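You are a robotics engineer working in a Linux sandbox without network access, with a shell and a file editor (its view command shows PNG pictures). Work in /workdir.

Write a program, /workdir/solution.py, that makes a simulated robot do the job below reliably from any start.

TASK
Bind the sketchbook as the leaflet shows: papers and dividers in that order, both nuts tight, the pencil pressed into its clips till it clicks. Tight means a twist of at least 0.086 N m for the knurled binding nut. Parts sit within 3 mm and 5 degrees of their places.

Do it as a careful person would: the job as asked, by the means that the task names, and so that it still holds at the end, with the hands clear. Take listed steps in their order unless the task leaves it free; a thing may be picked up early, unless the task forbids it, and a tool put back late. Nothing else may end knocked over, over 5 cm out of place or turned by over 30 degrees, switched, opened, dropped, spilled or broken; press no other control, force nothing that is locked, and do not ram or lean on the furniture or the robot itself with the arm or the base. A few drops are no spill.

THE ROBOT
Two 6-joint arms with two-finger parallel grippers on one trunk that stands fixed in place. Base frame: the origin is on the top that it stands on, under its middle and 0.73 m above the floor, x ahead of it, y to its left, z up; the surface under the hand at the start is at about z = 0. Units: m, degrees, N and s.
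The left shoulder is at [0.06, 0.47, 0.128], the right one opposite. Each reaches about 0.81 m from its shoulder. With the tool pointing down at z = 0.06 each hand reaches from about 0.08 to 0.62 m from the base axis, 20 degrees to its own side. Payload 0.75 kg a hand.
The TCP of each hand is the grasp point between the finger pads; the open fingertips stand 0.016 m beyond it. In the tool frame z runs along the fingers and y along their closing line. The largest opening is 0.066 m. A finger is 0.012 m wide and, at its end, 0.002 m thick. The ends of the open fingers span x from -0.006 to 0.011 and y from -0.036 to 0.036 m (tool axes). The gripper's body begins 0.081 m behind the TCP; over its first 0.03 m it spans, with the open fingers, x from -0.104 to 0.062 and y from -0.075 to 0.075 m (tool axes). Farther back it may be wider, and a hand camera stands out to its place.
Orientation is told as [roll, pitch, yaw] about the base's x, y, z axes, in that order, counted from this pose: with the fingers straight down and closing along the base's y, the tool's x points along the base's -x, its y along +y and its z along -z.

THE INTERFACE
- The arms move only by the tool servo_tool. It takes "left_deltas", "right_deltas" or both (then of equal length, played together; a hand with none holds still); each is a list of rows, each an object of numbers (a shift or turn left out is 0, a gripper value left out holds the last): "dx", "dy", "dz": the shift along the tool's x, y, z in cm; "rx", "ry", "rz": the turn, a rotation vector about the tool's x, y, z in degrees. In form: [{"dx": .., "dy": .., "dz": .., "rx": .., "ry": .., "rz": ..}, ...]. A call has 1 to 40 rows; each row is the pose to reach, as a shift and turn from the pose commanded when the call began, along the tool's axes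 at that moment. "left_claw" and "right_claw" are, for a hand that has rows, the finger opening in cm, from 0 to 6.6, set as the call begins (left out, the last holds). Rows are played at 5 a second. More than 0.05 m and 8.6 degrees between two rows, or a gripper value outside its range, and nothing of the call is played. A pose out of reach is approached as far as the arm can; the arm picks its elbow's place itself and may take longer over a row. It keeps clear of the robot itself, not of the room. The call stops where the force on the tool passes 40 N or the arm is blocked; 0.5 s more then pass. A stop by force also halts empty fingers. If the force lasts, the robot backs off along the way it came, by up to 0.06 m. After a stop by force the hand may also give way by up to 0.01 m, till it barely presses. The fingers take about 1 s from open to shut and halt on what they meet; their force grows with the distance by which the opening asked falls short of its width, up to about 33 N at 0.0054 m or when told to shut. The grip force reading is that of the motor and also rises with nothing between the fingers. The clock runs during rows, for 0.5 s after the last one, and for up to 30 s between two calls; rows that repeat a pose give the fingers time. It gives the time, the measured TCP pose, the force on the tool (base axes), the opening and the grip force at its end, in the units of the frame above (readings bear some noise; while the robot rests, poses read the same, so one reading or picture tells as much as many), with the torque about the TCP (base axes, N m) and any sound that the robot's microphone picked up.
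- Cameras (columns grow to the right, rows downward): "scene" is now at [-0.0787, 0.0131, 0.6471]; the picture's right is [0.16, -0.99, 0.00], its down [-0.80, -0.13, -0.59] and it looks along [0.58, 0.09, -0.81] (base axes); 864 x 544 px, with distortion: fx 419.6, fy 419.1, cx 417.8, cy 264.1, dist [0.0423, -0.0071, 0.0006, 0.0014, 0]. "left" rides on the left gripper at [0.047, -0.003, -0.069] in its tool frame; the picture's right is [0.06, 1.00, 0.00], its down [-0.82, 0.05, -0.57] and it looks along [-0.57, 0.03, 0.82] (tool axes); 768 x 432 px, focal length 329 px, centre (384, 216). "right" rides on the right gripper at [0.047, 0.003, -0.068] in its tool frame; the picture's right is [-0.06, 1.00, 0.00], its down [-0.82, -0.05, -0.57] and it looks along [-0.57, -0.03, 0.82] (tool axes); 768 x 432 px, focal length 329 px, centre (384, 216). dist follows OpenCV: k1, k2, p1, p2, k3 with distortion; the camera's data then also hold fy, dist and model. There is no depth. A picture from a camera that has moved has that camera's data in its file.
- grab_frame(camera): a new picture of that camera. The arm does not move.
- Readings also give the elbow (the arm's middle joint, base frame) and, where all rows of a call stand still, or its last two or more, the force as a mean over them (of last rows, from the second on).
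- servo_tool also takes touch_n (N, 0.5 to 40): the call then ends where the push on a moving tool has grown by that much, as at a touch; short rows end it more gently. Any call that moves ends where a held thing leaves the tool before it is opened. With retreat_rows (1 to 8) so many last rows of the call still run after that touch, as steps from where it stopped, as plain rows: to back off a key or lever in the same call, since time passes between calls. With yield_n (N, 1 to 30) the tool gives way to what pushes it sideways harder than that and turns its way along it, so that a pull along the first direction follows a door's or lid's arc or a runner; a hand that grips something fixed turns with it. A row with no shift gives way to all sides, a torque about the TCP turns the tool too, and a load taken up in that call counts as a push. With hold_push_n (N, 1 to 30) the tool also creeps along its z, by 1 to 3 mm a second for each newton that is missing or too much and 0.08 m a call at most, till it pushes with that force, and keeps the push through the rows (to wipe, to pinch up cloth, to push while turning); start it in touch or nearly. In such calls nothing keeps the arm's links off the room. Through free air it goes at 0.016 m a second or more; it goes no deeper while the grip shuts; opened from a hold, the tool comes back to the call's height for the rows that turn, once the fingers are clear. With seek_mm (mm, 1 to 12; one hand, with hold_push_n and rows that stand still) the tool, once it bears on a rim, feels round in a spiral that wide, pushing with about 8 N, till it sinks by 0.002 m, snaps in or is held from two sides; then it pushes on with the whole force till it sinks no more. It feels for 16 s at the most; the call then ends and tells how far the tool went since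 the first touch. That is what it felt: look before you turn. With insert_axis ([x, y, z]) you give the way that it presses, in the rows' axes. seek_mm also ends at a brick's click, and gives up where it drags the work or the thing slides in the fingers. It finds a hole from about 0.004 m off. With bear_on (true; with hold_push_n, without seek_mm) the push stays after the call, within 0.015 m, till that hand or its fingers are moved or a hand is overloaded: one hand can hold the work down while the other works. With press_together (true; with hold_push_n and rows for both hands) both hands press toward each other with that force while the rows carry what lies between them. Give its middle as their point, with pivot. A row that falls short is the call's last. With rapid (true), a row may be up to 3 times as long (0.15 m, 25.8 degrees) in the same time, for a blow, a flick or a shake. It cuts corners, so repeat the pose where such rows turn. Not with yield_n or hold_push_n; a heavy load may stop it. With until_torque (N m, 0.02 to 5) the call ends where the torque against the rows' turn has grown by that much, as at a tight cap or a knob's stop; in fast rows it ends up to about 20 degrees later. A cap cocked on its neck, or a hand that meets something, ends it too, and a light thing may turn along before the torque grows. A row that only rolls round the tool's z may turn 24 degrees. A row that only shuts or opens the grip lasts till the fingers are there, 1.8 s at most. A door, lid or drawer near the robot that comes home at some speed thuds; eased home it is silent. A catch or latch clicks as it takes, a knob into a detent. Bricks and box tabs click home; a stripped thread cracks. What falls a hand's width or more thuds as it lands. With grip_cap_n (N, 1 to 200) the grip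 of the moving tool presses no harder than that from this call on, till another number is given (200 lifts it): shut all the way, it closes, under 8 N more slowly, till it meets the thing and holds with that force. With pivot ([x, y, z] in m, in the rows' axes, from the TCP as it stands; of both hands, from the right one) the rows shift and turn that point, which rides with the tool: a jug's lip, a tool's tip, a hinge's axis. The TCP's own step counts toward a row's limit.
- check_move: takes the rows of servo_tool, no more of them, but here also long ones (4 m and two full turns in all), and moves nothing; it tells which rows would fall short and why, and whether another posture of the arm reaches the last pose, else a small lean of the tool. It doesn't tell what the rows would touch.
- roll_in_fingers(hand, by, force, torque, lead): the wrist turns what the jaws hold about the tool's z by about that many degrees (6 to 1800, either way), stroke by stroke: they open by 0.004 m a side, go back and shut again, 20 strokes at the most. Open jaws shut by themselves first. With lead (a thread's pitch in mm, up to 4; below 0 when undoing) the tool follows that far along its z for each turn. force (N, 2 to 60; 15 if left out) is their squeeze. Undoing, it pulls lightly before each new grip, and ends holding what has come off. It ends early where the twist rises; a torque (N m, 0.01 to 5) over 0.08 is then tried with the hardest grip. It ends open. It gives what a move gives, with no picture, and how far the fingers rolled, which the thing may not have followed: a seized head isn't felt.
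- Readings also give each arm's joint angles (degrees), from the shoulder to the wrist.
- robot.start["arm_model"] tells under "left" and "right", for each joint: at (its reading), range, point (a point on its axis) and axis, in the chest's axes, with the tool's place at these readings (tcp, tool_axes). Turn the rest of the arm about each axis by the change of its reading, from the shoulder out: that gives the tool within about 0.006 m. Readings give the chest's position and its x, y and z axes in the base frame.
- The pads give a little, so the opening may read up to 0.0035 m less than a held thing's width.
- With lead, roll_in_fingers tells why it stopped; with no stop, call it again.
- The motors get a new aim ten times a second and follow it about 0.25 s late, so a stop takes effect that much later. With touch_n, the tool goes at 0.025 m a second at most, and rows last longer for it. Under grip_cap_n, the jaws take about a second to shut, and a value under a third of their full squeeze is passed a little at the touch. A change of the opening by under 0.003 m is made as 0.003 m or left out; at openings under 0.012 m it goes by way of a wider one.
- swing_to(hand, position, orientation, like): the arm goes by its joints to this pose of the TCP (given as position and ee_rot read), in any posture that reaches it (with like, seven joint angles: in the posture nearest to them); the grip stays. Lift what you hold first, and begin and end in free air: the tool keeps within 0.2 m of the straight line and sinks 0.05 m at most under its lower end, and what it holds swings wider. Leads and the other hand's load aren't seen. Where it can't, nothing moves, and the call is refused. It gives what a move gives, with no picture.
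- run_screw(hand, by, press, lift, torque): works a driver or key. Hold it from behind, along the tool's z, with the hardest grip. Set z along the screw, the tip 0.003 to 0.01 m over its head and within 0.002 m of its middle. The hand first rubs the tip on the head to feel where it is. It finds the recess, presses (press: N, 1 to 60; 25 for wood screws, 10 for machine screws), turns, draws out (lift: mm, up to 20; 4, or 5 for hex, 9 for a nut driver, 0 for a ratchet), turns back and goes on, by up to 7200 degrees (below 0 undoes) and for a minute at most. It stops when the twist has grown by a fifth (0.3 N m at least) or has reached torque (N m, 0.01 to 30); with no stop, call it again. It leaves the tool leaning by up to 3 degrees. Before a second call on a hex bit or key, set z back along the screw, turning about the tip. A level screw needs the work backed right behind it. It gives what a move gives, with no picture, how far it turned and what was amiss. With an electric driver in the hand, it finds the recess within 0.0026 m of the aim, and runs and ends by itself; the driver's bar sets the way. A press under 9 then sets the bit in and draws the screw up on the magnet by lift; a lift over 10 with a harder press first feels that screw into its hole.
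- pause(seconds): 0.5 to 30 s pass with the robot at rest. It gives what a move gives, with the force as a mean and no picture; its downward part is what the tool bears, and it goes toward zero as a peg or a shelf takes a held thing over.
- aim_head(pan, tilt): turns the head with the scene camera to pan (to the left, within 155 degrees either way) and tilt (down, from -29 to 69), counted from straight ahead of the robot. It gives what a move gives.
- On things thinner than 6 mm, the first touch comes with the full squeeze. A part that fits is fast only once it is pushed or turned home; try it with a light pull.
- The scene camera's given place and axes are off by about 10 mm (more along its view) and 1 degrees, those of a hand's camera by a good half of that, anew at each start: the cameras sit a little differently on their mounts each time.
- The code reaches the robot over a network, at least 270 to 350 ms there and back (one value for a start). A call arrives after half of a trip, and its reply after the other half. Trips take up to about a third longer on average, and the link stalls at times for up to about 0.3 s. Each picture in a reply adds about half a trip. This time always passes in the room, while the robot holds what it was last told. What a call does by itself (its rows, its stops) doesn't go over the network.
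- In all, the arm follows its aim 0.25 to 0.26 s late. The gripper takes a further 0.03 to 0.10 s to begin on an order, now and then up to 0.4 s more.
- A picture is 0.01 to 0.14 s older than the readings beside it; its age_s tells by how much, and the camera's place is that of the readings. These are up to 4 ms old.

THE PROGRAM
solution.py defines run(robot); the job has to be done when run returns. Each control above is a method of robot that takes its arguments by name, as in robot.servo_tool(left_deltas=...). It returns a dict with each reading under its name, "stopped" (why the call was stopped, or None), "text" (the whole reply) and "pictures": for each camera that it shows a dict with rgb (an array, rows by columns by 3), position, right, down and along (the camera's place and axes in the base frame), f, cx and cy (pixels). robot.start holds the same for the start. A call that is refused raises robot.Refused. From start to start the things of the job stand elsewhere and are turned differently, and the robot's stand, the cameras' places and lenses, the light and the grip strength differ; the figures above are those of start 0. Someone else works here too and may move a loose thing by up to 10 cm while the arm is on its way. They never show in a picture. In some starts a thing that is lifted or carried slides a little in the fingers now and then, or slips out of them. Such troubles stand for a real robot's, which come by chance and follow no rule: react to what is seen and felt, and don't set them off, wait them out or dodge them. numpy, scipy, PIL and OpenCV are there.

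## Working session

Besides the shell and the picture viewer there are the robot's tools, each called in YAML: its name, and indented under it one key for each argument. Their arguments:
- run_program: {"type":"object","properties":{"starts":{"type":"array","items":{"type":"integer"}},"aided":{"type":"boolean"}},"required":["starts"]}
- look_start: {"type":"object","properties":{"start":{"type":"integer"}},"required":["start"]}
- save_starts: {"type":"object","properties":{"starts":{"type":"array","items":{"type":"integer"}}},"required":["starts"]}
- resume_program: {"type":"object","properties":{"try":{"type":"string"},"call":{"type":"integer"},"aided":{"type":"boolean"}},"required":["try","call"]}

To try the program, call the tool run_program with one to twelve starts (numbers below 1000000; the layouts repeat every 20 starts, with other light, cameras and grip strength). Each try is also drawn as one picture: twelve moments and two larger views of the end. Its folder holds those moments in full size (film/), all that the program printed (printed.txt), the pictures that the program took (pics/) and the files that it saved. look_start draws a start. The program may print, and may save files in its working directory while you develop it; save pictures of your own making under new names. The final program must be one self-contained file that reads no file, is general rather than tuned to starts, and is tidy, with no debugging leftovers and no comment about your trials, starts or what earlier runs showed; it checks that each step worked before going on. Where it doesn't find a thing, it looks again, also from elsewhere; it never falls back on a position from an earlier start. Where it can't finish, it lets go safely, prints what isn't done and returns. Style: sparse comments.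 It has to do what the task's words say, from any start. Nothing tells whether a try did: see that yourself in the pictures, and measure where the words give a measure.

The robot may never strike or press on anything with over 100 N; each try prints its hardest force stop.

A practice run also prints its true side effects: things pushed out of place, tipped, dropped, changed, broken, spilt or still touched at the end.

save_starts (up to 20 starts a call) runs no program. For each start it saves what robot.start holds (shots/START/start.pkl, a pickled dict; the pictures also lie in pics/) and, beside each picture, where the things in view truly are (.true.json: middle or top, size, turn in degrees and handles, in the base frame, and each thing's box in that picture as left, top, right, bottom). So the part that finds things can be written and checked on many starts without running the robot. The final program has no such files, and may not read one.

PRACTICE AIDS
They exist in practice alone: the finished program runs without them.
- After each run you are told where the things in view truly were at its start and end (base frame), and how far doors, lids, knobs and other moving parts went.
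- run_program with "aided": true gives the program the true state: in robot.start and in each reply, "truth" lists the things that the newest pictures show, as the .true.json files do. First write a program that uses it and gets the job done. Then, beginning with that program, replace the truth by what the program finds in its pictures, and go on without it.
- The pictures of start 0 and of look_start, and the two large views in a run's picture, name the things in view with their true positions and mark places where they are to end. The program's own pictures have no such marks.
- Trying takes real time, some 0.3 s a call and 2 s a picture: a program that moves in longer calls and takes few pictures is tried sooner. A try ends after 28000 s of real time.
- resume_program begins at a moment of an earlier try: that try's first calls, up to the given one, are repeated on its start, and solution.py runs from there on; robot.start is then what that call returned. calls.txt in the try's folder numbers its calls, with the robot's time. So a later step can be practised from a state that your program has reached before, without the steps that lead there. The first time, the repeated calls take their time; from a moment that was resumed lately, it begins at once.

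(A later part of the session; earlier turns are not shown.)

```bash
cd /workdir && cat src/c_parts.py src/c_small.py
```

```text
LENGTH, WIDTH = 160 * MM, 56 * MM
POSTS = np.array([[-55, 19.5, 0], [55, 19.5, 0]]) * MM
POST_TOP, POST_RADIUS, HOLE_RADIUS = 50 * MM, 2.55 * MM, 3 * MM
RISER = 26 * MM


def rectangle(length, width):
    return np.array([[-1, -1], [1, -1], [1, 1], [-1, 1]]) * [length / 2, width / 2]


def box(length, width, low, high):
    return np.array([[*corner, z] for corner in rectangle(length, width) for z in (low, high)])


class Leaf:
    """A flat part. Its frame is in the middle of its underside, x toward the tabs, y toward the spine."""

    def __init__(self, name, colour, thick, squeeze, width=WIDTH, tab=False):
        self.name, self.colour, self.thick, self.squeeze, self.width, self.tab = name, colour, thick, squeeze, width, tab
        self.holes = POSTS * [1, width == WIDTH, 0]
        self.pose = None

    def outline(self, eye, rims=False):
        rows = prism(rectangle(LENGTH, self.width), 0, self.thick, eye, rims)
        return rows[rows[:, 0] < LENGTH / 2 - 0.1 * MM] if self.tab else rows

    def shape(self, eye):
        return np.vstack([self.outline(eye, True)] + [ring(h + EZ * self.thick, HOLE_RADIUS, 12) for h in self.holes])

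    def corners(self):
        return box(LENGTH + 16 * MM * self.tab, self.width, 0, self.thick)


def post_outline(post, base, eye):
    profile = [(POST_RADIUS, base + MM), (POST_RADIUS, POST_TOP - 1.5 * MM), (1.5 * MM, POST_TOP)]
    rows = lathe(post, profile, eye, 1.2 * MM)
    return rows[rows[:, 2] > base + 1.01 * MM]


def fit_leaf(view, leaf, guess, room, shape=None):
    rough = fit(view, leaf.outline, guess, room, (20, 12, 6), leaf.colour)
    return fit(view, shape or leaf.shape, rough.pose, room, (6, 3.5, 2.5, 2.5), prior=guess)


def find_leaf(view, leaf, near, half, turn):
    """The best match for a leaf that lies level at the height of near, within half and turn of it."""
    yaws = yaw_of(near) + np.arange(-turn, turn + 1, 3) * DEG
    score, top = find_bar(view, leaf.colour, (LENGTH, leaf.width), near[:3, 3] + EZ * leaf.thick, (half, half), yaws)
    return score, shifted(top, -EZ * leaf.thick)


def locate_leaf(view, leaf, near, floors):
    """The score and the fit of a leaf that lies near this pose, level on one of these floors or leaning on something.

    Sheen can hide the colour of a leaf's end, so its place along its length is taken from its edges and holes.
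    """
    def settle(rough, room):
        return fit(view, leaf.shape, slide(view, leaf.shape, rough.pose, 0.1)[1], room, (4, 2.5, 2.5))
    score, on_floors, leaning = 0, [], [settle(fit(view, leaf.shape, near, spread(5, 1, 1, 2), (9, 5, 3)), spread(3, 3, 3, 2))]
    for z in floors:
        match, guess = find_leaf(view, leaf, level(near, z), 0.045, 9)
        score = max(score, match)
        on_floors.append(settle(fit_leaf(view, leaf, guess, spread(10, 0.5, 0.3, 4)), spread(3, 1, 0.6, 2)))
        leaning.append(settle(fit_leaf(view, leaf, guess, spread(10, 8, 5, 4)), spread(3, 10, 8, 2)))
    k, other = np.argmax([found.share for found in on_floors]), max(leaning, key=lambda found: found.share)
    on_floors[k].pose = level(on_floors[k].pose, floors[k])
    return score, on_floors[k] if on_floors[k].share > 0.85 * other.share else other


class Book:
    """The back cover and what is stacked on it."""

    def __init__(self):
        self.leaves = [Leaf('back cover', 'blue', 4 * MM, 20)]
        self.nuts = {}
        self.pose = None

    @property
    def height(self):
        return sum(leaf.thick for leaf in self.leaves)

    @property
    def bare(self):
        return [k for k in (0, 1) if k not in self.nuts]

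    def seat(self, leaf):
        """Where a leaf lies, or is to lie, in the book's frame."""
        below = self.leaves[:self.leaves.index(leaf)] if leaf in self.leaves else self.leaves
        return frame(POSTS[0] - leaf.holes[0] + EZ * sum(other.thick for other in below))

    @property
    def top(self):
        return [leaf for leaf in self.leaves if leaf.width == WIDTH][-1]

    def face(self):
        """The part of the top leaf that the strip leaves in sight, and its place in the book's frame."""
        top, covered = self.top, self.leaves[-1].width % WIDTH
        return Leaf(top.name, top.colour, top.thick, 0, WIDTH - covered, top.tab), shifted(self.seat(top), -EY * covered / 2)

    def covers(self, pts, margin=0.0):
        return np.all(np.abs(apply(inv(self.pose), pts)[..., :2]) < [LENGTH / 2 + margin, WIDTH / 2 + margin], -1)

    def posts(self, eye):
        return np.vstack([np.zeros((0, 9))] + [post_outline(POSTS[k], max(self.height, 20 * MM), eye) for k in self.bare])

    def shape(self, eye):
        seats = [(leaf, self.seat(leaf)[:3, 3]) for leaf in self.leaves[self.leaves.index(self.top):]]
        parts = [(leaf.outline(eye - at, True), at) for leaf, at in seats] + [(NUT_FACE, POSTS[k] + EZ * z) for k, z in self.nuts.items()]
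        return np.vstack([rows + np.r_[at, np.zeros(6)] for rows, at in parts] + [self.posts(eye)])

    def fit(self, view, guess, room):
        face, seat = self.face()
        rough = fit(view, face.outline, guess @ seat, room, (20, 12, 6), face.colour)
        return fit(view, self.shape, rough.pose @ inv(seat), room, (9, 6, 3.5, 2.5, 2.5), prior=guess)

    def find_posts(self, view, near, half=14 * MM):
        """Matches the outlines of the posts against the brass in the picture: their scores from 0 to 1 and the pose."""
        steps = np.arange(-half, half + 1e-6, 0.5 * MM)
        shifts = np.stack(np.broadcast_arrays(steps[:, None], steps[None], 0.0), -1).reshape(-1, 1, 3)
        scores = []
        for k, post in enumerate(POSTS):
            rows = post_outline(post, max(self.height, 37 * MM), apply(inv(near), view.eye))
            inner, outer = (view.pixel(apply(near, rows[:, :3] + d * rows[:, 6:] + shifts)) for d in (-0.9 * MM, 1.2 * MM))
            shown = sample(view.free, inner) * sample(view.free, outer)
            brass = view.likeness('brass')
            match = (shown * sample(brass, inner) * (1 - sample(brass, outer))).sum(1) * (k in self.bare)
            scores.append((match / np.maximum(shown.sum(1), 0.6 * len(rows))).reshape(len(steps), -1))
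        row = np.argmax(cv2.blur(scores[0], (1, 2)).max(1) + cv2.blur(scores[1], (1, 2)).max(1))
        best, ys = [score[row].max() for score in scores], [steps[np.argmax(score[row])] for score in scores]
        if min(best) < 0.2:
            ys = [ys[np.argmax(best)]] * 2
        yaw = (ys[1] - ys[0]) / (POSTS[1, 0] - POSTS[0, 0])
        return best, near @ flat([steps[row] + yaw * POSTS[0, 1], np.mean(ys), 0], yaw)

    def fit_posts(self, view, guess, room):
        rough = fit(view, self.posts, guess, room, (5, 3), 'brass')
        return fit(view, self.shape, rough.pose, room, (3, 2.5, 2), prior=guess)


# The nut's frame is in the middle of its knurled head, with z up and the collar below.
NUT_RADIUS, NUT_HALF, COLLAR_RADIUS, NUT_FOOT, BORE = np.array([10.3, 4.5, 6.7, 8.5, 2.88]) * MM
BOARD = 18 * MM
TIPPED = 51.5 * DEG
NUT_FACE = np.vstack([ring(EZ * NUT_HALF, 9.9 * MM, 36), ring(EZ * NUT_HALF, BORE, 24)])
NUT_EDGES = np.vstack([NUT_FACE, ring(-EZ * NUT_HALF, NUT_RADIUS, 24), ring(-EZ * NUT_FOOT, COLLAR_RADIUS, 24),
                       ring(-EZ * NUT_FOOT, BORE, 18)]
                      + [line(p[:3] - EZ * NUT_HALF, p[:3] + EZ * NUT_HALF, p[6:], 2.9 * MM) for p in ring(0, NUT_RADIUS, 16)])


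def nut_edges(eye):
    """The nut's rims and ribs that it doesn't hide itself."""
    rays = NUT_EDGES[:, None, :3] + unit(eye - NUT_EDGES[:, :3])[:, None] * np.array([0.7, 1.5, 3, 6, 10])[:, None] * MM
    radius, z = np.linalg.norm(rays[..., :2], axis=2), rays[..., 2]
    solid = (z < NUT_HALF) & (z > -NUT_FOOT) & (radius < np.where(z > -NUT_HALF, NUT_RADIUS, COLLAR_RADIUS))
    return NUT_EDGES[~solid.any(1)]


def fit_nut(view, guesses, room):
    return max((fit(view, lambda eye: NUT_FACE, T, room, (8, 4, 2.5, 2)) for T in guesses), key=lambda found: found.hits)


def relief(view, pose):
    """How far the face of a nut that seems to be upright is from plain; the collar of one upside down shows in it."""
    rings = np.array([ring(EZ * NUT_HALF, r * MM, 28)[:, :3] for r in (5, 5.7, 6.4, 7.1, 7.8)])
    light = sample(view.tone[..., 2], view.pixel(apply(pose, rings)))
    return float(np.sqrt(np.mean(np.diff(light, 2, axis=0) ** 2)))


def right_way_up(views, nut):
    """Decides, for a nut that lies on one of its faces, which one that is."""
    floor = nut[2, 3] - (NUT_FOOT if nut[2, 2] > 0 else NUT_HALF)
    upright = frame([*nut[:2, 3], floor + NUT_FOOT])
    reliefs = [relief(view, fit_nut(view, [upright], spread(2, 0.7, 0.5, 0.01)).pose) for view in views]
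    log('  relief', reliefs)  #D
    return upright if min(reliefs) < 0.025 else frame([*nut[:2, 3], floor + NUT_HALF], rot(EY * np.pi))


def nut_rests(step):
    """The ways a nut can rest, as turns and heights over its floor: upright, upside down, tipped, on its side."""
    yield np.eye(3), NUT_FOOT
    yield rot(EY * np.pi), NUT_HALF
    for tilt in (TIPPED, 90 * DEG):
        for azimuth in np.arange(0, 360, step) * DEG:
            yield rot(EZ * azimuth) @ rot(EY * tilt), NUT_RADIUS * np.sin(tilt) + NUT_HALF * np.cos(tilt)


def nut_scores(view, pose, shifts):
    """How well the picture's edges run as those of a nut at this pose, for each shift of it."""
    rows = nut_edges(apply(inv(pose), view.eye))
    at, uv = view.pixel(apply(pose, rows[:, :3])), view.pixel(pose[:3, 3])
    along = view.pixel(apply(pose, rows[:, :3] + MM * rows[:, 3:6])) - at
    weight, angle = np.linalg.norm(along, axis=1), 2 * np.arctan2(along[:, 1], along[:, 0])
    places = view.pixel(pose[:3, 3] + shifts) - uv
    size, reach = (int(min(np.abs(d).max(), 150)) + 2 for d in (at - uv, places))
    x, y = np.clip(np.round(at - uv + size).astype(int), 0, 2 * size).T
    patch = sample(view.grain()[..., :2], uv + np.mgrid[-size - reach:size + reach + 1, -size - reach:size + reach + 1].T)
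    axis = view.pixel(apply(pose, EZ * MM)) - uv
    lengthwise = np.cos(angle - 2 * np.arctan2(axis[1], axis[0])) > 0
    scores = []
    for part in (weight * lengthwise, weight * ~lengthwise):
        template = np.zeros((2 * size + 1, 2 * size + 1, 2), np.float32)
        np.add.at(template, (y, x), -np.c_[np.cos(angle), np.sin(angle)] * (part / max(part.sum(), 1))[:, None])
        scores.append(sample(cv2.matchTemplate(patch, template, cv2.TM_CCORR), places + reach))
    return 0.75 * np.min(scores, 0) + 0.25 * np.max(scores, 0)


def match_nut(views, near, half, step=15, floors=(0, BOARD)):
    """The best match for a nut that the first view shows near this point."""
    shifts = np.mgrid[-20:21, -20:21, 0:1].T[0] * half / 20
    best = (-1.0, None)
    for floor in floors:
        for R, height in nut_rests(step):
            pose = frame(views[0].ground(views[0].pixel(near), floor + height), R)
            scores = [nut_scores(view, pose, shifts) for view in views]
            scores = np.mean(scores[:1] + [cv2.dilate(score, np.ones((5, 5))) for score in scores[1:]], 0)
            k = np.unravel_index(np.argmax(scores), scores.shape)
            if scores[k] > best[0]:
                best = (float(scores[k]), shifted(pose, shifts[k]))
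    return best


def find_nuts(view, allowed, count=12):
    """Matches for nuts where edges of all directions come together, the best first."""
    scale = view.focal[0] / norm(view.ground(view.centre - [0, 120], BOARD) - view.eye)
    grain = cv2.GaussianBlur(view.grain(), (0, 0), 0.7 * NUT_RADIUS * scale)
    grey = cv2.GaussianBlur(step(0.22 - np.hypot(*view.tone[..., :2].transpose(2, 0, 1)), 0.04), (0, 0), 0.5 * NUT_RADIUS * scale)
    busy = (grain[..., 2] - 0.7 * np.linalg.norm(grain[..., :2], axis=2)) * grey * view.free
    peaks = np.argwhere((busy == cv2.dilate(busy, np.ones((11, 11)))) & (busy > 0.06))
    places = [view.ground(uv, BOARD) for uv in peaks[np.argsort(-busy[tuple(peaks.T)])][:, ::-1]]
    white = view.likeness('white')
    places = [p for p in places if allowed(p) and sample(white, view.pixel(ring(p, 17 * MM, 16)[:, :3])).mean() < 0.5]
    return [match_nut([view], p, 10 * MM, 24) for p in places[:count]]


def lowest(pose, pts):
    return apply(pose, pts)[:, 2].min()


def blocked(views, pts):
    """Which points no picture shows in front of the bare table or, if they lie higher than it, of a board."""
    seen, free = np.zeros(len(pts), bool), np.zeros(len(pts), bool)
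    for view in views:
        shown, uv = view.shows(pts), view.pixel(pts)
        a, b, _ = sample(view.tone, uv).T
        seen |= shown
        free |= shown & np.where(pts[:, 2] > BOARD, a - b < 0.15, sample(view.likeness('table'), uv) > 0.3)
    return seen & ~free


# The pencil's frame is in its middle, with x toward the tip.
PENCIL_HALF, PENCIL_RADIUS, PENCIL_CONE = 60 * MM, 4 * MM, 15 * MM
PENCIL_BOX = box(2 * PENCIL_HALF, 2 * PENCIL_RADIUS, -PENCIL_RADIUS, PENCIL_RADIUS)
CLIPPED = np.array([0, -15, 42]) * MM


def pencil_outline(eye):
    blunt, neck = -EX * PENCIL_HALF, EX * (PENCIL_HALF - PENCIL_CONE)
    rows = [rod(blunt, neck, PENCIL_RADIUS, eye)]
    for end, out in ((blunt, -EX), (neck, EX)):
        side = unit(np.cross(EX, eye - end))
        bulge = -np.sign((eye - end) @ out) * unit(np.cross(side, EX)) * PENCIL_RADIUS * 0.9
        rows.append(line(end + bulge - 2 * MM * side, end + bulge + 2 * MM * side, out, 0.6 * MM))
    return np.vstack(rows)


def fit_pencil(view, guess, room):
    rough = fit(view, pencil_outline, guess, room, (14, 9, 5), 'orange')
    return fit(view, pencil_outline, rough.pose, room, (3.5, 2.5), prior=guess)


def find_pencil(view, middle, half, yaws, res=MM):
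    """Best match for the pencil's painted part; the tip is at the end that bare wood follows."""
    score, T = find_bar(view, 'orange', (2 * PENCIL_HALF - PENCIL_CONE, 2 * PENCIL_RADIUS), middle, half, yaws, res)
    beyond = EX * (PENCIL_HALF - PENCIL_CONE / 2 + np.arange(1, 11)[:, None] * MM)
    wood = [(np.linalg.norm(sample(view.tone, view.pixel(apply(way, beyond)))[:, :2] - [0.18, -0.33], axis=1) < 0.15).sum()
            for way in (T, turned(T))]
    return score, turned(T, wood[1] > wood[0]) @ frame(EX * PENCIL_CONE / 2)
```

```bash
cd /workdir && cat src/d_arm.py
```

```text
JOINTS = [0, 1, 3, 4, 5, 6]
OPEN = 66 * MM
TIP = 16.5 * MM
ARM_STIFFNESS, WRIST_STIFFNESS = np.array([200, 205, 360]), 10
# One finger in the tool frame, with y counted from its pad: both corners of its tip and a point up each edge.
FINGER = np.array([[8.6, 0.4, 17.4], [-1.2, -0.1, 16.0], [15.6, 18.1, -20.0], [-18.3, 4.7, -30.0]]) * MM


def fingers(opening):
    return [(FINGER + [0, opening / 2, 0]) * [1, side, 1] for side in (1, -1)]


def finger_edges(opening):
    rows = []
    for side, (a, b, c, d) in zip((1, -1), fingers(opening)):
        rows += [line(a, b, EZ, 1.5 * MM), line(a, c, EY * side, 1.5 * MM), line(b, d, -EY * side, 2 * MM)]
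    return np.vstack(rows)


class Arm:
    """One arm with its camera. It learns the errors of its joints and makes up for their friction."""

    def __init__(self, robot, side, both):
        self.robot, self.side, self.sign, self.both = robot, side, 1 if side == 'left' else -1, both
        model, chest = robot.start['arm_model'][side], np.array(robot.start['chest position'])
        self.zero = np.radians(model['at'])[JOINTS]
        self.limits = np.radians(model['range'])[JOINTS]
        self.points = np.array(model['point'])[JOINTS] + chest
        self.axes = unit(np.array(model['axis'])[JOINTS])
        self.home = frame(model['tcp'] + chest, Rotation.from_matrix(np.transpose(model['tool_axes'])).as_matrix())
        self.mount = inv(self.home) @ given_pose(robot.start['pictures'][side])
        self.mount[:3, 3] = np.array([46.8, -2.9 * self.sign, -69]) * MM
        # Six joint offsets, the camera's shift and turn on its mount, and x, y and yaw of a landmark.
        self.errors = np.zeros(15)
        self.doubt = np.diag(np.r_[np.array([1, 0.6, 1, 2.5, 2.5, 2.5]) * DEG, [5 * MM] * 3, [0.6 * DEG] * 3, 0, 0, 0] ** 2)
        self.trim = np.zeros((2, 6))
        self.aim, self.adrift = None, True
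        self.source, self.heard = None, ''
        self.base = np.eye(4)
        self.take(robot.start)

    def chain(self, q):
        T, axes, points = self.base, [], []
        for axis, point, angle in zip(self.axes, self.points, q - self.zero):
            axes.append(T[:3, :3] @ axis)
            points.append(apply(T, point))
            R = rot(axis * angle)
            T = T @ frame(point - R @ point, R)
        return T @ self.home, np.array(axes), np.array(points)

    def fk(self, q):
        return self.chain(q)[0]

    def ik(self, goal, q):
        for _ in range(40):
            T, axes, points = self.chain(q)
            J = np.vstack([np.cross(axes, T[:3, 3] - points).T, axes.T])
            change = np.linalg.solve(J.T @ J + 1e-6 * np.eye(6), J.T @ gap(T, goal))
            q = q + change * min(1, 0.3 / max(np.abs(change).max(), 1e-9))
            if np.abs(change).max() < 1e-5:
                break
        return q

    @property
    def clockwise(self):
        return np.sign(self.axes[5] @ self.home[:3, 2])

    @property
    def tool(self):
        return self.fk(self.q + self.errors[:6])

    def camera(self, q):
        return self.fk(q + self.errors[:6]) @ self.mount @ frame(self.errors[6:9], rot(self.errors[9:12]))

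    def solve(self, goal):
        """The joint readings at which the tool is truly at goal, or None."""
        q = self.q + self.errors[:6]
        here, there = (np.arctan2(*(T[:3, 3] - self.points[0])[1::-1]) for T in (self.tool, goal))
        q[0] += wrap(there - here) * self.axes[0, 2]
        q[5] += yaw_of(inv(self.fk(q)) @ goal) * self.clockwise
        q = self.ik(goal, q)
        missed = norm(gap(self.fk(q), goal))
        q = q - self.errors[:6]
        q[5] = wrap(q[5])
        inside = np.all((q > self.limits[:, 0] + 2 * DEG) & (q < self.limits[:, 1] - 2 * DEG))
        return q if inside and missed < 1e-3 else None

    def take(self, reply):
        self.reply = reply
        R = Rotation.from_euler('xyz', reply[self.side + '_ee_rot'], degrees=True).as_matrix() @ DOWN
        pose = self.base @ frame(reply[self.side + '_position'], R)
        self.q = self.ik(pose, np.radians(reply[self.side + '_joint angles'])[JOINTS])
        self.opening = reply[self.side + '_opening']
        self.heard += str(reply.get('heard', ''))
        if reply.get('heard'): log('HEARD', reply['heard'])  #D

    def slack(self, q):
        """How far each joint's aim must lead it to move it down or up."""
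        points = self.chain(q)[2]
        out = norm((points[4] - points[0])[:2])
        return np.array([[-0.15, -0.1 - 4.9 * out, -0.7, -0.15, -0.2, -0.2],
                         [0.15, 0.3 - 1.1 * out, 0.0, 0.15, 0.2, 0.2]]) * DEG + self.trim

    def swing(self, q):
        """Goes by the joints, after which the commanded pose is known exactly."""
        aim = q + self.slack(q)[0] * [0, 1, 1, 0, 0, 0]
        T = inv(self.base) @ self.fk(aim)
        angles = Rotation.from_matrix(T[:3, :3] @ DOWN).as_euler('xyz', degrees=True)
        self.take(self.robot.swing_to(hand=self.side, position=T[:3, 3].tolist(), orientation=angles.tolist(),
                                      like=np.degrees(np.insert(aim, 2, 0)).tolist()))
        self.aim, self.adrift = aim, False

    def send(self, steps, **options):
        rows = [dict(zip(('dx', 'dy', 'dz', 'rx', 'ry', 'rz'), np.r_[D[:3, 3] * 100, rotvec(D[:3, :3]) / DEG].tolist()))
                for D in steps]
        self.take(self.robot.servo_tool(**{self.side + '_deltas': rows}, **options))

    def play(self, aims, **options):
        path = [self.aim]
        for aim in aims:
            d, turn = gap(self.fk(path[-1]), self.fk(aim)), aim - path[-1]
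            n = max(norm(d[:3]) / (45 * MM), norm(d[3:]) / (8 * DEG)) if turn[:5].any() else abs(turn[5]) / (23.5 * DEG)
            path += list(np.linspace(path[-1], aim, int(n) + 2)[1:])
        for i in range(1, len(path), 40):
            base = inv(self.fk(self.aim))
            self.send([base @ self.fk(aim) for aim in path[i:i + 40]], **options)
            self.aim = path[i:i + 40][-1]
            if self.reply['stopped']:
                for arm in self.both:
                    arm.take(self.reply)
                    arm.aim, arm.adrift = arm.q, True
                log('STOP', self.reply['stopped'])  #D
                raise Trouble(f'the {self.side} arm was stopped: {self.reply["stopped"]}')

    def move(self, *goals, pace=0.035, **options):
        """Goes through these poses in straight lines."""
        q, lead, aims = self.q, self.aim - self.q, []
        for goal in goals:
            end = self.solve(goal)
            if end is None:
                raise Trouble(f'the {self.side} arm cannot reach {np.round(goal[:3, 3], 2)}')
            start, origin = q, self.fk(q + self.errors[:6])[:3, 3]
            n = 1 + int(1.4 * max(norm(goal[:3, 3] - origin) / pace, np.abs(end - start).max() / (8 * DEG)))
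            for s in np.sin(np.arange(1, n + 1) / n * np.pi / 2) ** 2:
                seed = start + s * (end - start) + self.errors[:6]
                pose = frame(origin + s * (goal[:3, 3] - origin), self.fk(seed)[:3, :3])
                last, q = q, self.ik(pose, seed) - self.errors[:6]
                lead = np.clip(lead + 25 * (q - last), *self.slack(q))
                aims.append(q + lead)
        self.play(aims + aims[-1:] * 3, **options)
        edges, late = self.slack(q), q - self.q
        for side in (0, 1):
            sliding = (lead == edges[side]) & (np.abs(q - start) > DEG) & (np.abs(late) < 0.6 * DEG)
            self.trim[side] += 0.3 * late * sliding

    def steps(self, goal, point):
        """Joint changes that take a point of the tool to its place in goal, and how the first three move it.

        The wrist moves in jerks, so it is left alone where it is nearly right.
        """
        q = self.q + self.errors[:6]
        T, axes, points = self.chain(q)
        change = self.ik(goal, q) - q
        change[3:] *= np.abs(change[3:]) > np.array([0.6, 0.7, 0.25]) * DEG
        J = np.cross(axes, apply(T, point) - points).T
        change[:3] = np.linalg.solve(J[:, :3], apply(goal, point) - apply(T, point) - J[:, 3:] @ change[3:])
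        return change, J[:, :3]

    def nudge(self, change, rows=2):
        """Pushes the joints that are to move past their friction, and leaves the others where it holds them best."""
        lead, (low, high) = self.aim - self.q, self.slack(self.q)
        push = np.where(change > 0, np.clip(lead, high - 0.05 * DEG, high + 0.3 * DEG),
                        np.clip(lead, low - 0.3 * DEG, low + 0.05 * DEG))
        lead = np.where(change == 0, (low + high) / 2, push)
        self.play([self.q + lead + change * min(1, (k + 1) / max(1, rows - 2)) for k in range(rows)])

    def line_up(self, goal, point=np.zeros(3), tolerance=0.4 * MM, hover=(3.5 * MM, 10 * MM), tries=14):
        """Holds a point above its place in goal, so that lowering the shoulder alone takes it there."""
        for _ in range(tries):
            change, J = self.steps(goal, point)
            above = -change[1] * J[2, 1]
            change[:3] *= np.abs(change[:3]) * np.linalg.norm(J[:2], axis=0) > tolerance
            change[1] = 0 if hover[0] < above < hover[1] else (np.mean(hover) - above) / J[2, 1]
            if not change.any():
                return True
            self.nudge(change)
        return False

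    def sink(self, z, point=np.zeros(3)):
        """Lowers a point of the tool to this height by the shoulder alone."""
        rate = self.steps(self.tool, point)[1][2, 1]
        self.nudge(np.eye(6)[1] * (z - apply(self.tool, point)[2]) / rate, 7)

    def land(self, goal, point=np.zeros(3), tolerance=0.8 * MM, short=MM, above=6 * MM):
        """Comes straight down to goal from just above it."""
        self.move(shifted(goal, EZ * above), pace=0.01)
        self.line_up(goal, point, tolerance, (above / 2, above + 4 * MM), 8)
        z = apply(goal, point)[2]
        for _ in range(3):
            if apply(self.tool, point)[2] > z + short:
                self.sink(z, point)

    def bearing(self, push):
        """The aim at which the joints stay and the tool presses down with this force."""
        T, axes, points = self.chain(self.q)
        torques = np.cross(axes, T[:3, 3] - points) @ (-EZ * push)
        return self.q + self.slack(self.q).mean(0) + np.r_[torques[:3] / ARM_STIFFNESS, 0, 0, 0]

    def press(self, push):
        self.play(list(np.linspace(self.aim, self.bearing(push), 5)[1:]))

    def wiggle(self):
        """Rocks the wrist round, so that the rim of a hole that sticks on the cone of a post slides down it."""
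        round_trip = [np.r_[0, 0, 0, np.cos(t), np.sin(t), 0] * 1.3 * DEG for t in np.arange(9) * np.pi / 4]
        self.play([self.aim + change for change in round_trip] + [self.aim])

    def seek(self):
        """Feels round for a hole under what the hand bears on."""
        self.send([np.eye(4)] * 3, hold_push_n=5, seek_mm=4)
        self.aim, self.adrift = self.bearing(0), True

    def roll(self, angle, opening, pace=23 * DEG, push=0):
        """Sets the fingers, then turns the last joint alone to this angle; gives the torque that it is left with."""
        start = self.bearing(push)
        turning = np.linspace(start, np.r_[start[:5], angle], 2 + int(abs(angle - start[5]) / pace))
        self.play([self.aim, *turning], **{self.side + '_claw': opening * 100}, grip_cap_n=200)
        return abs(self.aim - self.q)[5] * WRIST_STIFFNESS

    def miss(self, goal, point=np.zeros(3)):
        T = self.tool
        return np.r_[apply(goal, point) - apply(T, point), gap(T, goal)[3:]]

    def grip(self, opening, force=200):
        self.play([self.bearing(0)] * 5, **{self.side + '_claw': opening * 100}, grip_cap_n=force)

    def seize(self, width, force, what):
        """Shuts the fingers on a thing of this width and notes where it can be put back."""
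        source = self.tool
        self.grip(0, force)
        log('  seized', what, self.opening * 1e3, self.reply[self.side + '_grasp_force'])  #D
        check(-3.5 * MM < self.opening - width < 2 * MM, f'the fingers missed the {what}')
        self.source = source

    def release(self, opening):
        self.source = None
        self.grip(min(OPEN, opening))

    def resync(self):
        if self.adrift:
            self.swing(self.q)

    def look(self):
        pic = self.robot.grab_frame(camera=self.side)['pictures'][self.side]
        view = View(pic, self.camera(self.q))
        for finger in fingers(self.opening):
            a, b, c, d = view.pixel(apply(self.tool, finger))
            view.hide(np.array([a, b, a + 8 * (c - a), b + 8 * (d - b)]), flat=True)
        return view

    def update(self, H, miss, noise, gate=np.inf):
        S = H @ self.doubt @ H.T + noise
        if miss @ np.linalg.solve(S, miss) > gate:
            return False
        gain = self.doubt @ H.T @ np.linalg.inv(S)
        self.errors = self.errors + gain @ miss
        self.doubt = self.doubt - gain @ S @ gain.T
        return True

    def find_fingers(self):
        """Learns where the camera sits on the hand from the outline of the open fingers."""
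        pic = self.robot.grab_frame(camera=self.side)['pictures'][self.side]
        view, rows = View(pic, self.mount), finger_edges(OPEN)
        light = cv2.GaussianBlur(view.tone[..., 2], (0, 0), 1.7)
        uv = view.pixel(rows[:, :3])
        normal = unit(view.pixel(rows[:, :3] + 1e-4 * rows[:, 3:6]) - uv)[:, ::-1] * [1, -1]
        normal *= np.sign((normal * (view.pixel(rows[:, :3] + 1e-4 * rows[:, 6:]) - uv)).sum(1))[:, None]
        shifts = np.mgrid[-16:17, -16:17, -20:21:4].reshape(3, -1).T * MM @ self.mount[:3, :3].T
        uv = view.pixel(rows[:, :3] + shifts[:, None])
        contrast = np.clip(sample(light, uv + 4 * normal) - sample(light, uv - 4 * normal), -0.5, 0.5)
        best = shifts[np.argmax(contrast @ (1 + 2 * rows[:, 8]))]
        rows[:, 2] -= TIP
        found = fit(view, lambda eye: rows, frame(best + EZ * TIP), spread(6, 6, 1, 1), (6, 3, 2.5))
        H = np.hstack([np.zeros((6, 6)), camera_effect(view.pose, found.pose), np.zeros((6, 3))])
        noise = np.linalg.inv(found.info + np.eye(6)) + np.diag(spread(0.3, 0.3, 2, 2) ** 2)
        return found.share > 0.6 and self.update(H, gap(found.pose, frame(EZ * TIP)), noise)

    def learn(self, view, found, height, same):
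        """Learns from a thing that lies level at a known height; same if it is the one last seen, unmoved."""
        self.doubt[:6, :6] += np.eye(6) * (0.05 * DEG) ** 2
        if not same:
            self.errors[12:] = [*found.pose[:2, 3], yaw_of(found.pose)]
            self.doubt[12:], self.doubt[:, 12:] = 0, 0
            self.doubt[12:, 12:] = np.diag([0.03, 0.03, 0.2]) ** 2
        _, axes, points = self.chain(self.q + self.errors[:6])
        joints = np.vstack([np.cross(axes, found.pose[:3, 3] - points).T, axes.T])
        H = np.hstack([joints, camera_effect(view.pose, found.pose), -np.eye(6)[:, [0, 1, 5]]])
        noise = np.linalg.inv(found.info + np.eye(6)) + np.diag(spread(0.3, 0.5, 0.3, 0.15) ** 2)
        if not self.update(H, gap(found.pose, flat([*self.errors[12:14], height], self.errors[14])), noise, 40):
            return same and self.learn(view, found, height, False)
        found.pose = self.camera(self.q) @ inv(view.pose) @ found.pose
        view.pose = self.camera(self.q)
        return True


def camera_effect(camera, thing):
    """How a shift and a turn of the camera move the pose at which it sees a thing."""
    R = camera[:3, :3]
    return np.block([[R, np.cross(R.T, thing[:3, 3] - camera[:3, 3]).T], [np.zeros((3, 3)), R]])
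```

```bash
cd /workdir && cat src/e_job.py src/f_leaves.py
```

```text
BENCH = flat([0.22, 0.025, 0], -90 * DEG)
# Where both arms reach all of the book: the lowest and highest x and y of its middle.
BENCH_LIMITS = np.array([[0.135, 0.018], [0.225, 0.062]])
CRUISE = 0.085
LEAFLET_SLOPE = np.tan(27 * DEG)
# The front of the gripper's body and of its camera, in the tool frame.
BODY = np.array([[x, y, -81] for x in np.linspace(-104, 62, 5) for y in np.linspace(-75, 75, 5)] + [[64, 0, -57]]) * MM


def grasp(T, flip, along, depth):
    """The tool's pose for a grip across a thing's long edges, with the fingertips depth below its underside."""
    return turned(T, flip) @ hand_down([along, 0, TIP - depth], 0)


class Bench:
    """The two arms, what the scene camera shows, and the book."""

    def __init__(self, robot):
        self.robot = robot
        self.arms = []
        self.arms += [Arm(robot, side, self.arms) for side in ('left', 'right')]
        self.left, self.right = self.arms
        self.book, self.place = Book(), BENCH
        self.scene, self.scene_shift, self.leaflet = None, np.zeros(3), None

    def other(self, arm):
        return self.arms[arm is self.left]

    def nearer(self, point):
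        return self.arms[int(point[1] < 0)]

    def travel(self, arm, goal, height=CRUISE):
        """Goes up, across and down, once the other arm is out of the way."""
        other = self.other(arm)
        if abs(other.tool[1, 3] - goal[1, 3]) < 0.3 or other.tool[1, 3] * other.sign < 0.2:
            self.park(other, 0.33 if goal[1, 3] * other.sign < 0.06 else 0.5)
        self.cross(arm, goal, height)

    def cross(self, arm, goal, height=CRUISE):
        way = [raised(T, height) for T in (arm.tool, goal) if T[2, 3] < height - 3 * MM]
        arm.move(*way, goal)
        if norm(arm.miss(goal)[:3]) > 7 * MM and goal[2, 3] > 0.07:
            log('RESYNC', arm.side, arm.miss(goal) * U6)  #D
            arm.swing(arm.solve(goal))

    def park(self, arm, out=0.5):
        self.cross(arm, hand_down([0.3, out * arm.sign, 0.22 if out > 0.4 else 0.15], -(out < 0.4) * arm.sign * 90 * DEG))

    def fits(self, arm, tool, leaflet):
        """Whether the arm reaches this pose with its gripper's body clear of the leaflet and the book."""
        body = apply(tool, BODY)
        return ((body[:, 0] - LEAFLET_SLOPE * body[:, 2]).max() < leaflet
                and not (self.book.covers(body, 25 * MM) & (body[:, 2] < 62 * MM)).any() and arm.solve(tool) is not None)

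    def let_go(self):
        """Puts back what a hand still carries and takes both hands up and clear."""
        for arm in self.arms:
            if arm.source is not None and arm.opening > 3 * MM:
                with suppress(Trouble):
                    self.cross(arm, shifted(arm.source, EZ * 10 * MM))
                    arm.move(arm.source, pace=0.005)
            with suppress(Trouble):
                arm.release(arm.opening + 12 * MM)
        for arm in sorted(self.arms, key=lambda arm: arm.tool[2, 3]):
            for _ in range(2):
                with suppress(Trouble, self.robot.Refused):
                    arm.move(raised(backed(arm.tool, 0.03), 0.1), pace=0.015)
                    arm.grip(OPEN)
                    arm.resync()
                    break

    def survey(self):
        for arm in self.arms:
            self.park(arm)
        self.robot.aim_head(pan=0, tilt=55)
        pic = self.robot.grab_frame(camera='scene')['pictures']['scene']
        self.scene = View(pic, shifted(given_pose(pic), self.scene_shift))
        white, _, grid = self.scene.plan(self.scene.likeness('white'), np.array([0.5, 0, 0]), (0.12, 0.1), 2 * MM)
        self.leaflet = grid[0, np.argmax(white.mean(0) > 0.4), 0]
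        log('leaflet', self.leaflet * 1e3)  #D
        keep('scene', self.scene)  #D

    def spot(self, leaf, z, back=False):
        """Finds a leaf in the scene picture; the back cover differs from the front one by having no label."""
        def allowed(places):
            blue = sample(cv2.blur(self.scene.likeness('blue'), (3, 3)), self.scene.pixel(places))
            label = 1 if leaf.colour != 'blue' or leaf.width < WIDTH else blue if back else 1 - 0.7 * blue
            for arm in self.arms:
                label = label * (np.linalg.norm((places - arm.points[0])[..., :2], axis=-1) > 0.16)
            return label if leaf.name == self.book.top.name else label * (1 - 0.35 * self.book.covers(places))
        score, top = find_bar(self.scene, leaf.colour, (LENGTH, leaf.width), np.array([0.3, 0, z + leaf.thick]),
                              (0.24, 0.52), np.arange(-180, 0, 4) * DEG, 2.5 * MM, allowed)
        log('spot', leaf.name, score, top[:3, 3] * 1e3, yaw_of(top) / DEG)  #D
        check(score > 0.25, f'the {leaf.name} is not in sight')
        return shifted(top, -EZ * leaf.thick)

    def spot_book(self):
        face, seat = self.book.face()
        pose = self.spot(face, seat[2, 3], len(self.book.leaves) == 1)
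        about = self.book.pose is not None and abs(wrap(yaw_of(pose) - yaw_of(self.book.pose))) > np.pi / 2
        return turned(pose, about) @ inv(seat)

    def free_place(self, vacated):
        """The place for the book that has bare table round it and is the handiest for both arms."""
        res, wish = 2.5 * MM, BENCH[:3, 3]
        table, _, grid = self.scene.plan(self.scene.likeness('table'), wish, (0.2, 0.25), res)
        bare = cv2.morphologyEx(((table > 0.3) | vacated(grid)).astype(np.uint8), cv2.MORPH_CLOSE, np.ones((4, 4)))
        room = cv2.erode(bare, np.ones((int((LENGTH + 16 * MM) / res), int(WIDTH / res))))
        room = (cv2.distanceTransform(room, cv2.DIST_L2, 3) - cv2.distanceTransform(1 - room, cv2.DIST_L2, 3)) * res
        outside = ((grid[..., :2] < BENCH_LIMITS[0]) | (grid[..., :2] > BENCH_LIMITS[1])).any(-1)
        cost = np.linalg.norm(grid - wish, axis=2) + 4 * np.maximum(0, 30 * MM - room) + outside
        k = np.unravel_index(np.argmin(cost), cost.shape)
        log('free', grid[k] * 1e3, room[k] * 1e3)  #D
        return frame(grid[k], BENCH[:3, :3])

    def see_book(self, arm, learn=None, view=None):
        """Updates the book's pose from a hand picture; learn is as for Arm.learn, if the arm is to learn from it."""
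        book, view = self.book, view or arm.look()
        face, seat = book.face()
        score, guess = find_leaf(view, face, book.pose @ seat, 0.05, 12)
        ways = [guess, turned(guess)][:1 + (len(book.leaves) == 1)]
        room = spread(10, 1.5, 0.6, 4) if learn is None else spread(10, 10, 4, 4)
        found = max((book.fit(view, T @ inv(seat), room) for T in ways),
                    key=lambda f: sum(book.find_posts(view, f.pose, 3 * MM)[0]))
        keep('book', view, T=found.pose, n=len(book.leaves), nuts=dict(book.nuts))  #D
        log('book', score, found.share, gap(book.pose, found.pose) * U6, arm.errors[:6] / DEG)  #D
        check(score > 0.3 and found.share > 0.4, 'the book is not where it was')
        if learn is not None:
            arm.learn(view, found, 0, learn)
        book.pose = level(found.pose, 0)
        return view

    def visit_book(self, arm):
        """Looks at the book from above, and searches for it if it has been moved; gives the arm that saw it."""
        for last in (False, True):
            for visitor in (arm, self.other(arm)):
                goal = grasp(self.book.pose, visitor is self.right, -0.055, -self.book.height - 0.06)
                if all(visitor.solve(goal @ frame(-EX * ahead)) is not None for ahead in (0, 0.06)):
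                    break
            self.travel(visitor, goal)
            visitor.grip(OPEN)
            try:
                self.see_book(visitor)
                return visitor
            except Trouble:
                if last:
                    raise
            self.survey()
            self.book.pose = self.spot_book()

    def see_posts(self, view, between):
        """Updates the book's pose from its posts, so that it is most exact at the top of these."""
        book = self.book
        scores, guess = book.find_posts(view, book.pose)
        found = book.fit_posts(view, guess, spread(10, 0.7, 0.4, 4))
        log('  posts', scores, found.share, gap(book.pose, found.pose) * U6)  #D
        keep('posts', view, T=found.pose, n=len(book.leaves))  #D
        check(max(scores[k] for k in between) > 0.25, 'the posts are not where they were')
        top, pose = POSTS[between].mean(0) + EZ * POST_TOP, level(found.pose, 0)
        book.pose = shifted(pose, apply(found.pose, top) - apply(pose, top))

    def wake(self):
        for arm in self.arms:
            arm.swing(arm.solve(hand_down([0.3, 0.5 * arm.sign, 0.22], 0)))
            for yaw in (40, -40, 0):
                if arm.find_fingers():
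                    break
                arm.move(hand_down([0.3, 0.3 * arm.sign, 0.22], yaw * DEG))

    def place_book(self):
        """Moves the book to where both arms can work on it, with the spine away from the robot."""
        book = self.book
        self.survey()
        book.pose = seen = self.spot_book()
        arm = self.nearer(seen[:3, 3])

        def best_flip(*poses):
            def cost(flip):
                qs = [arm.solve(raised(grasp(T, flip, 0, 0), CRUISE)) for T in poses]
                return np.inf if any(q is None for q in qs) else sum(abs(q[5]) for q in qs) + np.ptp([q[5] for q in qs])
            return min((0, 1), key=cost)
        self.travel(arm, grasp(seen, best_flip(seen), -0.02, -0.075))
        self.see_book(arm, False)
        flip = best_flip(book.pose, BENCH)
        for along, height in ((-0.02, 0.06), (0, 0.015)):
            self.cross(arm, grasp(book.pose, flip, along, -height), 0 if height < 0.05 else 0.07)
            self.see_book(arm, True)
        shift = np.clip(book.pose[:3, 3] - seen[:3, 3], -0.03, 0.03)
        self.scene.pose = shifted(self.scene.pose, shift)
        self.place = self.free_place(lambda pts: np.all(np.abs(apply(inv(seen), pts - shift)[..., :2]) < [0.088, 0.036], -1))
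        self.carry_book(arm, flip, 0.04)

    def carry_book(self, arm, flip, lift):
        start, end = (grasp(T, flip, 0, 0) for T in (self.book.pose, self.place))
        arm.land(shifted(start, -EZ * 0.5 * MM))
        arm.seize(WIDTH, 20, 'back cover')
        arm.move(shifted(start, EZ * lift), shifted(end, EZ * lift), shifted(end, EZ * 6 * MM), pace=0.02)
        arm.move(shifted(end, -EZ * MM), pace=0.005)
        arm.release(OPEN)
        self.book.pose = self.place
        arm.move(raised(end, CRUISE))

    def square_book(self, arm, turn=15 * DEG):
        """Looks at the book, and puts it back if it has strayed or turned too far. Loose leaves are hardly lifted."""
        book, visitor = self.book, self.visit_book(arm)
        strayed = gap(self.place, book.pose)
        if abs(strayed[5]) > turn or np.abs(strayed[:2]).max() > 22 * MM:
            log('SQUARE', strayed * U6)  #D
            self.cross(visitor, grasp(book.pose, visitor is self.right, 0, -max(book.height, 0.04) - 0.02))
            self.see_book(visitor)
            self.carry_book(visitor, visitor is self.right, 0.007 if book.bare and len(book.leaves) > 1 else 0.03)
            self.visit_book(arm)

    def calibrate(self, arm):
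        for k, (along, yaw, height) in enumerate([(-0.05, 0, 0.1), (-0.02, 35, 0.065), (-0.02, -35, 0.065), (0, 0, 0.065)]):
            goal = self.book.pose @ flat([0, 0, 0], yaw * DEG) @ grasp(np.eye(4), arm is self.right, along, -height)
            if arm.solve(goal) is not None:
                self.travel(arm, goal, 0.07)
                self.see_book(arm, k > 0)

    def set_up(self):
        """Places the book and brings both arms and the scene camera to agree on where it is."""
        self.place_book()
        self.calibrate(self.right)
        seen = self.book.pose
        self.calibrate(self.left)
        change = gap(seen, self.book.pose)
        log('arms differ', change * U6)  #D
        check(norm(change[:3]) < 0.04 and abs(change[5]) < 7 * DEG, 'the book was moved')
        self.right.base = self.book.pose @ inv(seen) @ self.right.base
        self.place = frame(self.book.pose[:3, 3], BENCH[:3, :3])
        self.survey()
        shift = self.book.pose[:3, 3] - self.spot_book()[:3, 3]
        log('scene shift', shift * 1e3)  #D
        check(norm(shift) < 0.06, 'the book was moved')
        self.scene_shift = self.scene_shift + shift
        self.scene.pose = shifted(self.scene.pose, shift)
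        self.leaflet += shift[0]


class Stacking:
    """Takes one leaf and threads it onto the posts."""

    def __init__(self, bench, leaf):
        self.bench, self.book, self.leaf = bench, bench.book, leaf
        self.arm, self.held = None, None

    def __call__(self, again):
        bench, leaf = self.bench, self.leaf
        if again:
            if self.held is not None and self.lies_right():
                return
            with suppress(Trouble):
                bench.square_book(bench.left)
            bench.survey()
        leaf.pose, self.held = bench.spot(leaf, RISER), None
        self.arm = bench.nearer(leaf.pose[:3, 3])
        self.pick()
        self.thread()
        check(self.lies_right(), f'the {leaf.name} does not lie flat on the stack')

    def see(self, view):
        """Updates the pose of the leaf; gives how much that changed."""
        leaf, before = self.leaf, self.leaf.pose
        score, found = locate_leaf(view, leaf, before, (RISER, 0, BOARD))
        log(leaf.name, score, found.share, gap(before, found.pose) * U6, found.pose[2, 3] * 1e3)  #D
        keep('pick', view, T=found.pose, leaf=leaf.name, near=before)  #D
        check(score > 0.35 and found.share > 0.4, f'the {leaf.name} is not where it was')
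        leaf.pose = found.pose
        return norm(gap(before, leaf.pose)[:3]), abs(gap(before, leaf.pose)[5])

    def pick(self):
        arm, leaf, flip = self.arm, self.leaf, self.arm is self.bench.right
        if leaf.width < WIDTH and yaw_of(leaf.pose) > -90 * DEG:
            leaf.pose = turned(leaf.pose)
        close, by_way_of = False, CRUISE
        for _ in range(6):
            goal = shifted(grasp(leaf.pose, flip, -0.022, 2 * MM), EZ * (0.018 if close else 0.06))
            self.bench.travel(arm, goal, by_way_of)
            shift, turn = self.see(arm.look())
            if close and shift < 12 * MM and turn < 8 * DEG:
                break
            close, by_way_of = turn < 20 * DEG, CRUISE * (close or turn > 20 * DEG)
        else:
            raise Trouble(f'the {leaf.name} does not lie still')
        raised_thin = leaf.pose[2, 3] > BOARD + 3 * MM and leaf.thick < 6 * MM
        goal = grasp(leaf.pose, flip, -0.022, (2 if raised_thin else 0.3) * MM)
        arm.grip(min(OPEN, leaf.width + 14 * MM))
        arm.land(goal, short=0.5 * MM)
        log('at', arm.miss(goal) * U6)  #D
        self.held = inv(arm.tool) @ leaf.pose
        arm.seize(leaf.width, leaf.squeeze, leaf.name)

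    def see_held(self):
        arm, leaf, view = self.arm, self.leaf, self.arm.look()
        found = fit_leaf(view, leaf, arm.tool @ self.held, spread(3, 3, 3, 3))
        log('  held', found.share, gap(self.held, inv(arm.tool) @ found.pose) * U6)  #D
        keep('held', view, T=found.pose, leaf=leaf.name)  #D
        check(abs(arm.opening - leaf.width) < 4 * MM and found.share > 0.35, f'the {leaf.name} is not in the fingers')
        view.hide(apply(found.pose, leaf.corners()))
        self.held = inv(arm.tool) @ found.pose
        return view

    def over(self, z, aside=0.0):
        """The tool's pose that has the leaf's underside this far over the tops of the posts."""
        return self.book.pose @ frame([0, POSTS[0, 1] - self.leaf.holes[0, 1] - aside, POST_TOP + z]) @ inv(self.held)

    def holes(self):
        return apply(inv(self.book.pose) @ self.arm.tool @ self.held, self.leaf.holes) - POSTS - EZ * POST_TOP

    def goes_on(self, middle):
        arm = self.arm
        arm.sink(apply(self.over(-4 * MM), middle)[2], middle)
        for last in (False, True):
            if -2.5 * MM < self.holes()[:, 2].mean() < -0.7 * MM:
                arm.sink(apply(self.over(-4 * MM), middle)[2], middle)
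            self.see_held()
            log('  seen', self.holes().ravel() * 1e3)  #D
            if self.holes()[:, 2].max() < -1.8 * MM:
                return True
            if not last:
                arm.wiggle()
        return False

    def thread(self):
        arm, leaf, book = self.arm, self.leaf, self.book
        aside = 31 * MM if leaf.width == WIDTH else 19 * MM
        self.bench.travel(arm, self.over(12 * MM, aside), 0.07)
        for _ in range(7):
            arm.move(self.over(8 * MM, aside), pace=0.01)
            self.bench.see_posts(self.see_held(), [0, 1])
            middle = apply(self.held, leaf.holes.mean(0))
            arm.move(self.over(7 * MM), pace=0.01)
            arm.line_up(self.over(-0.5 * MM), middle)
            log('  lined', self.holes().ravel() * 1e3)  #D
            if self.goes_on(middle):
                break
            arm.move(shifted(arm.tool, EZ * 12 * MM), pace=0.01)
        else:
            raise Trouble(f'the {leaf.name} does not go onto the posts')
        tips = -apply(inv(self.held), EZ * TIP)[2]
        arm.move(self.over(book.height + max(tips, 0) + 1.5 * MM - POST_TOP), pace=0.004)
        log('  lowered', self.holes().ravel() * 1e3)  #D
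        arm.release(leaf.width + 10 * MM)
        arm.move(raised(shifted(arm.tool, EZ * 0.03), 0.07), pace=0.015)
        arm.grip(OPEN)
        book.pose = level(book.pose, 0)

    def gap_under(self):
        """How far the leaf hangs over the stack, if both posts pass through it; else None."""
        arm, leaf, book = self.arm, self.leaf, self.book
        self.bench.travel(arm, grasp(book.pose, arm is self.bench.right, -0.03, -max(0.07, book.height + 0.05)))
        view, seat = arm.look(), book.pose @ book.seat(leaf)
        guesses = seat, find_leaf(view, leaf, seat, 0.03, 12)[1]
        found = max((fit_leaf(view, leaf, T, spread(3, 1.5, 3, 3)) for T in guesses), key=lambda found: found.hits)
        miss = apply(inv(seat) @ found.pose, leaf.holes) - leaf.holes
        colour = sample(view.likeness(leaf.colour), view.pixel(apply(found.pose, leaf.holes * [0.7, 1, 0] + EZ * leaf.thick)))
        under = level(found.pose @ inv(book.seat(leaf)), 0)
        posts = min(book.find_posts(view, under, 2 * MM)[0])
        log('  lies', found.share, colour, miss.ravel() * 1e3, posts)  #D
        keep('lies', view, T=found.pose, leaf=leaf.name)  #D
        if found.share < 0.45 or colour.max() < 0.3:
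            return None
        if np.abs(miss[:, :2]).max() > 4.5 * MM:
            if posts < 0.3:
                return None
            book.pose = under
        return miss[:, 2].max()

    def press_down(self, gap_under):
        arm, leaf, book = self.arm, self.leaf, self.book
        top = book.pose @ shifted(book.seat(leaf), EZ * leaf.thick)
        arm.grip(leaf.width / 2)
        arm.land(grasp(top, arm is self.bench.right, 0, 0), tolerance=1.5 * MM, short=2 * MM, above=gap_under + 6 * MM)
        arm.press(8)
        arm.move(raised(arm.tool, CRUISE), pace=0.015)
        arm.grip(OPEN)

    def lies_right(self):
        """Looks whether the leaf lies on the stack, and presses it down if it hangs; if so it becomes part of the book."""
        gap_under = self.gap_under()
        if gap_under is not None and gap_under > 3.5 * MM:
            self.press_down(gap_under)
            gap_under = self.gap_under()
        right = gap_under is not None and gap_under < 4.5 * MM
        if right:
            self.book.leaves.append(self.leaf)
        return right
```

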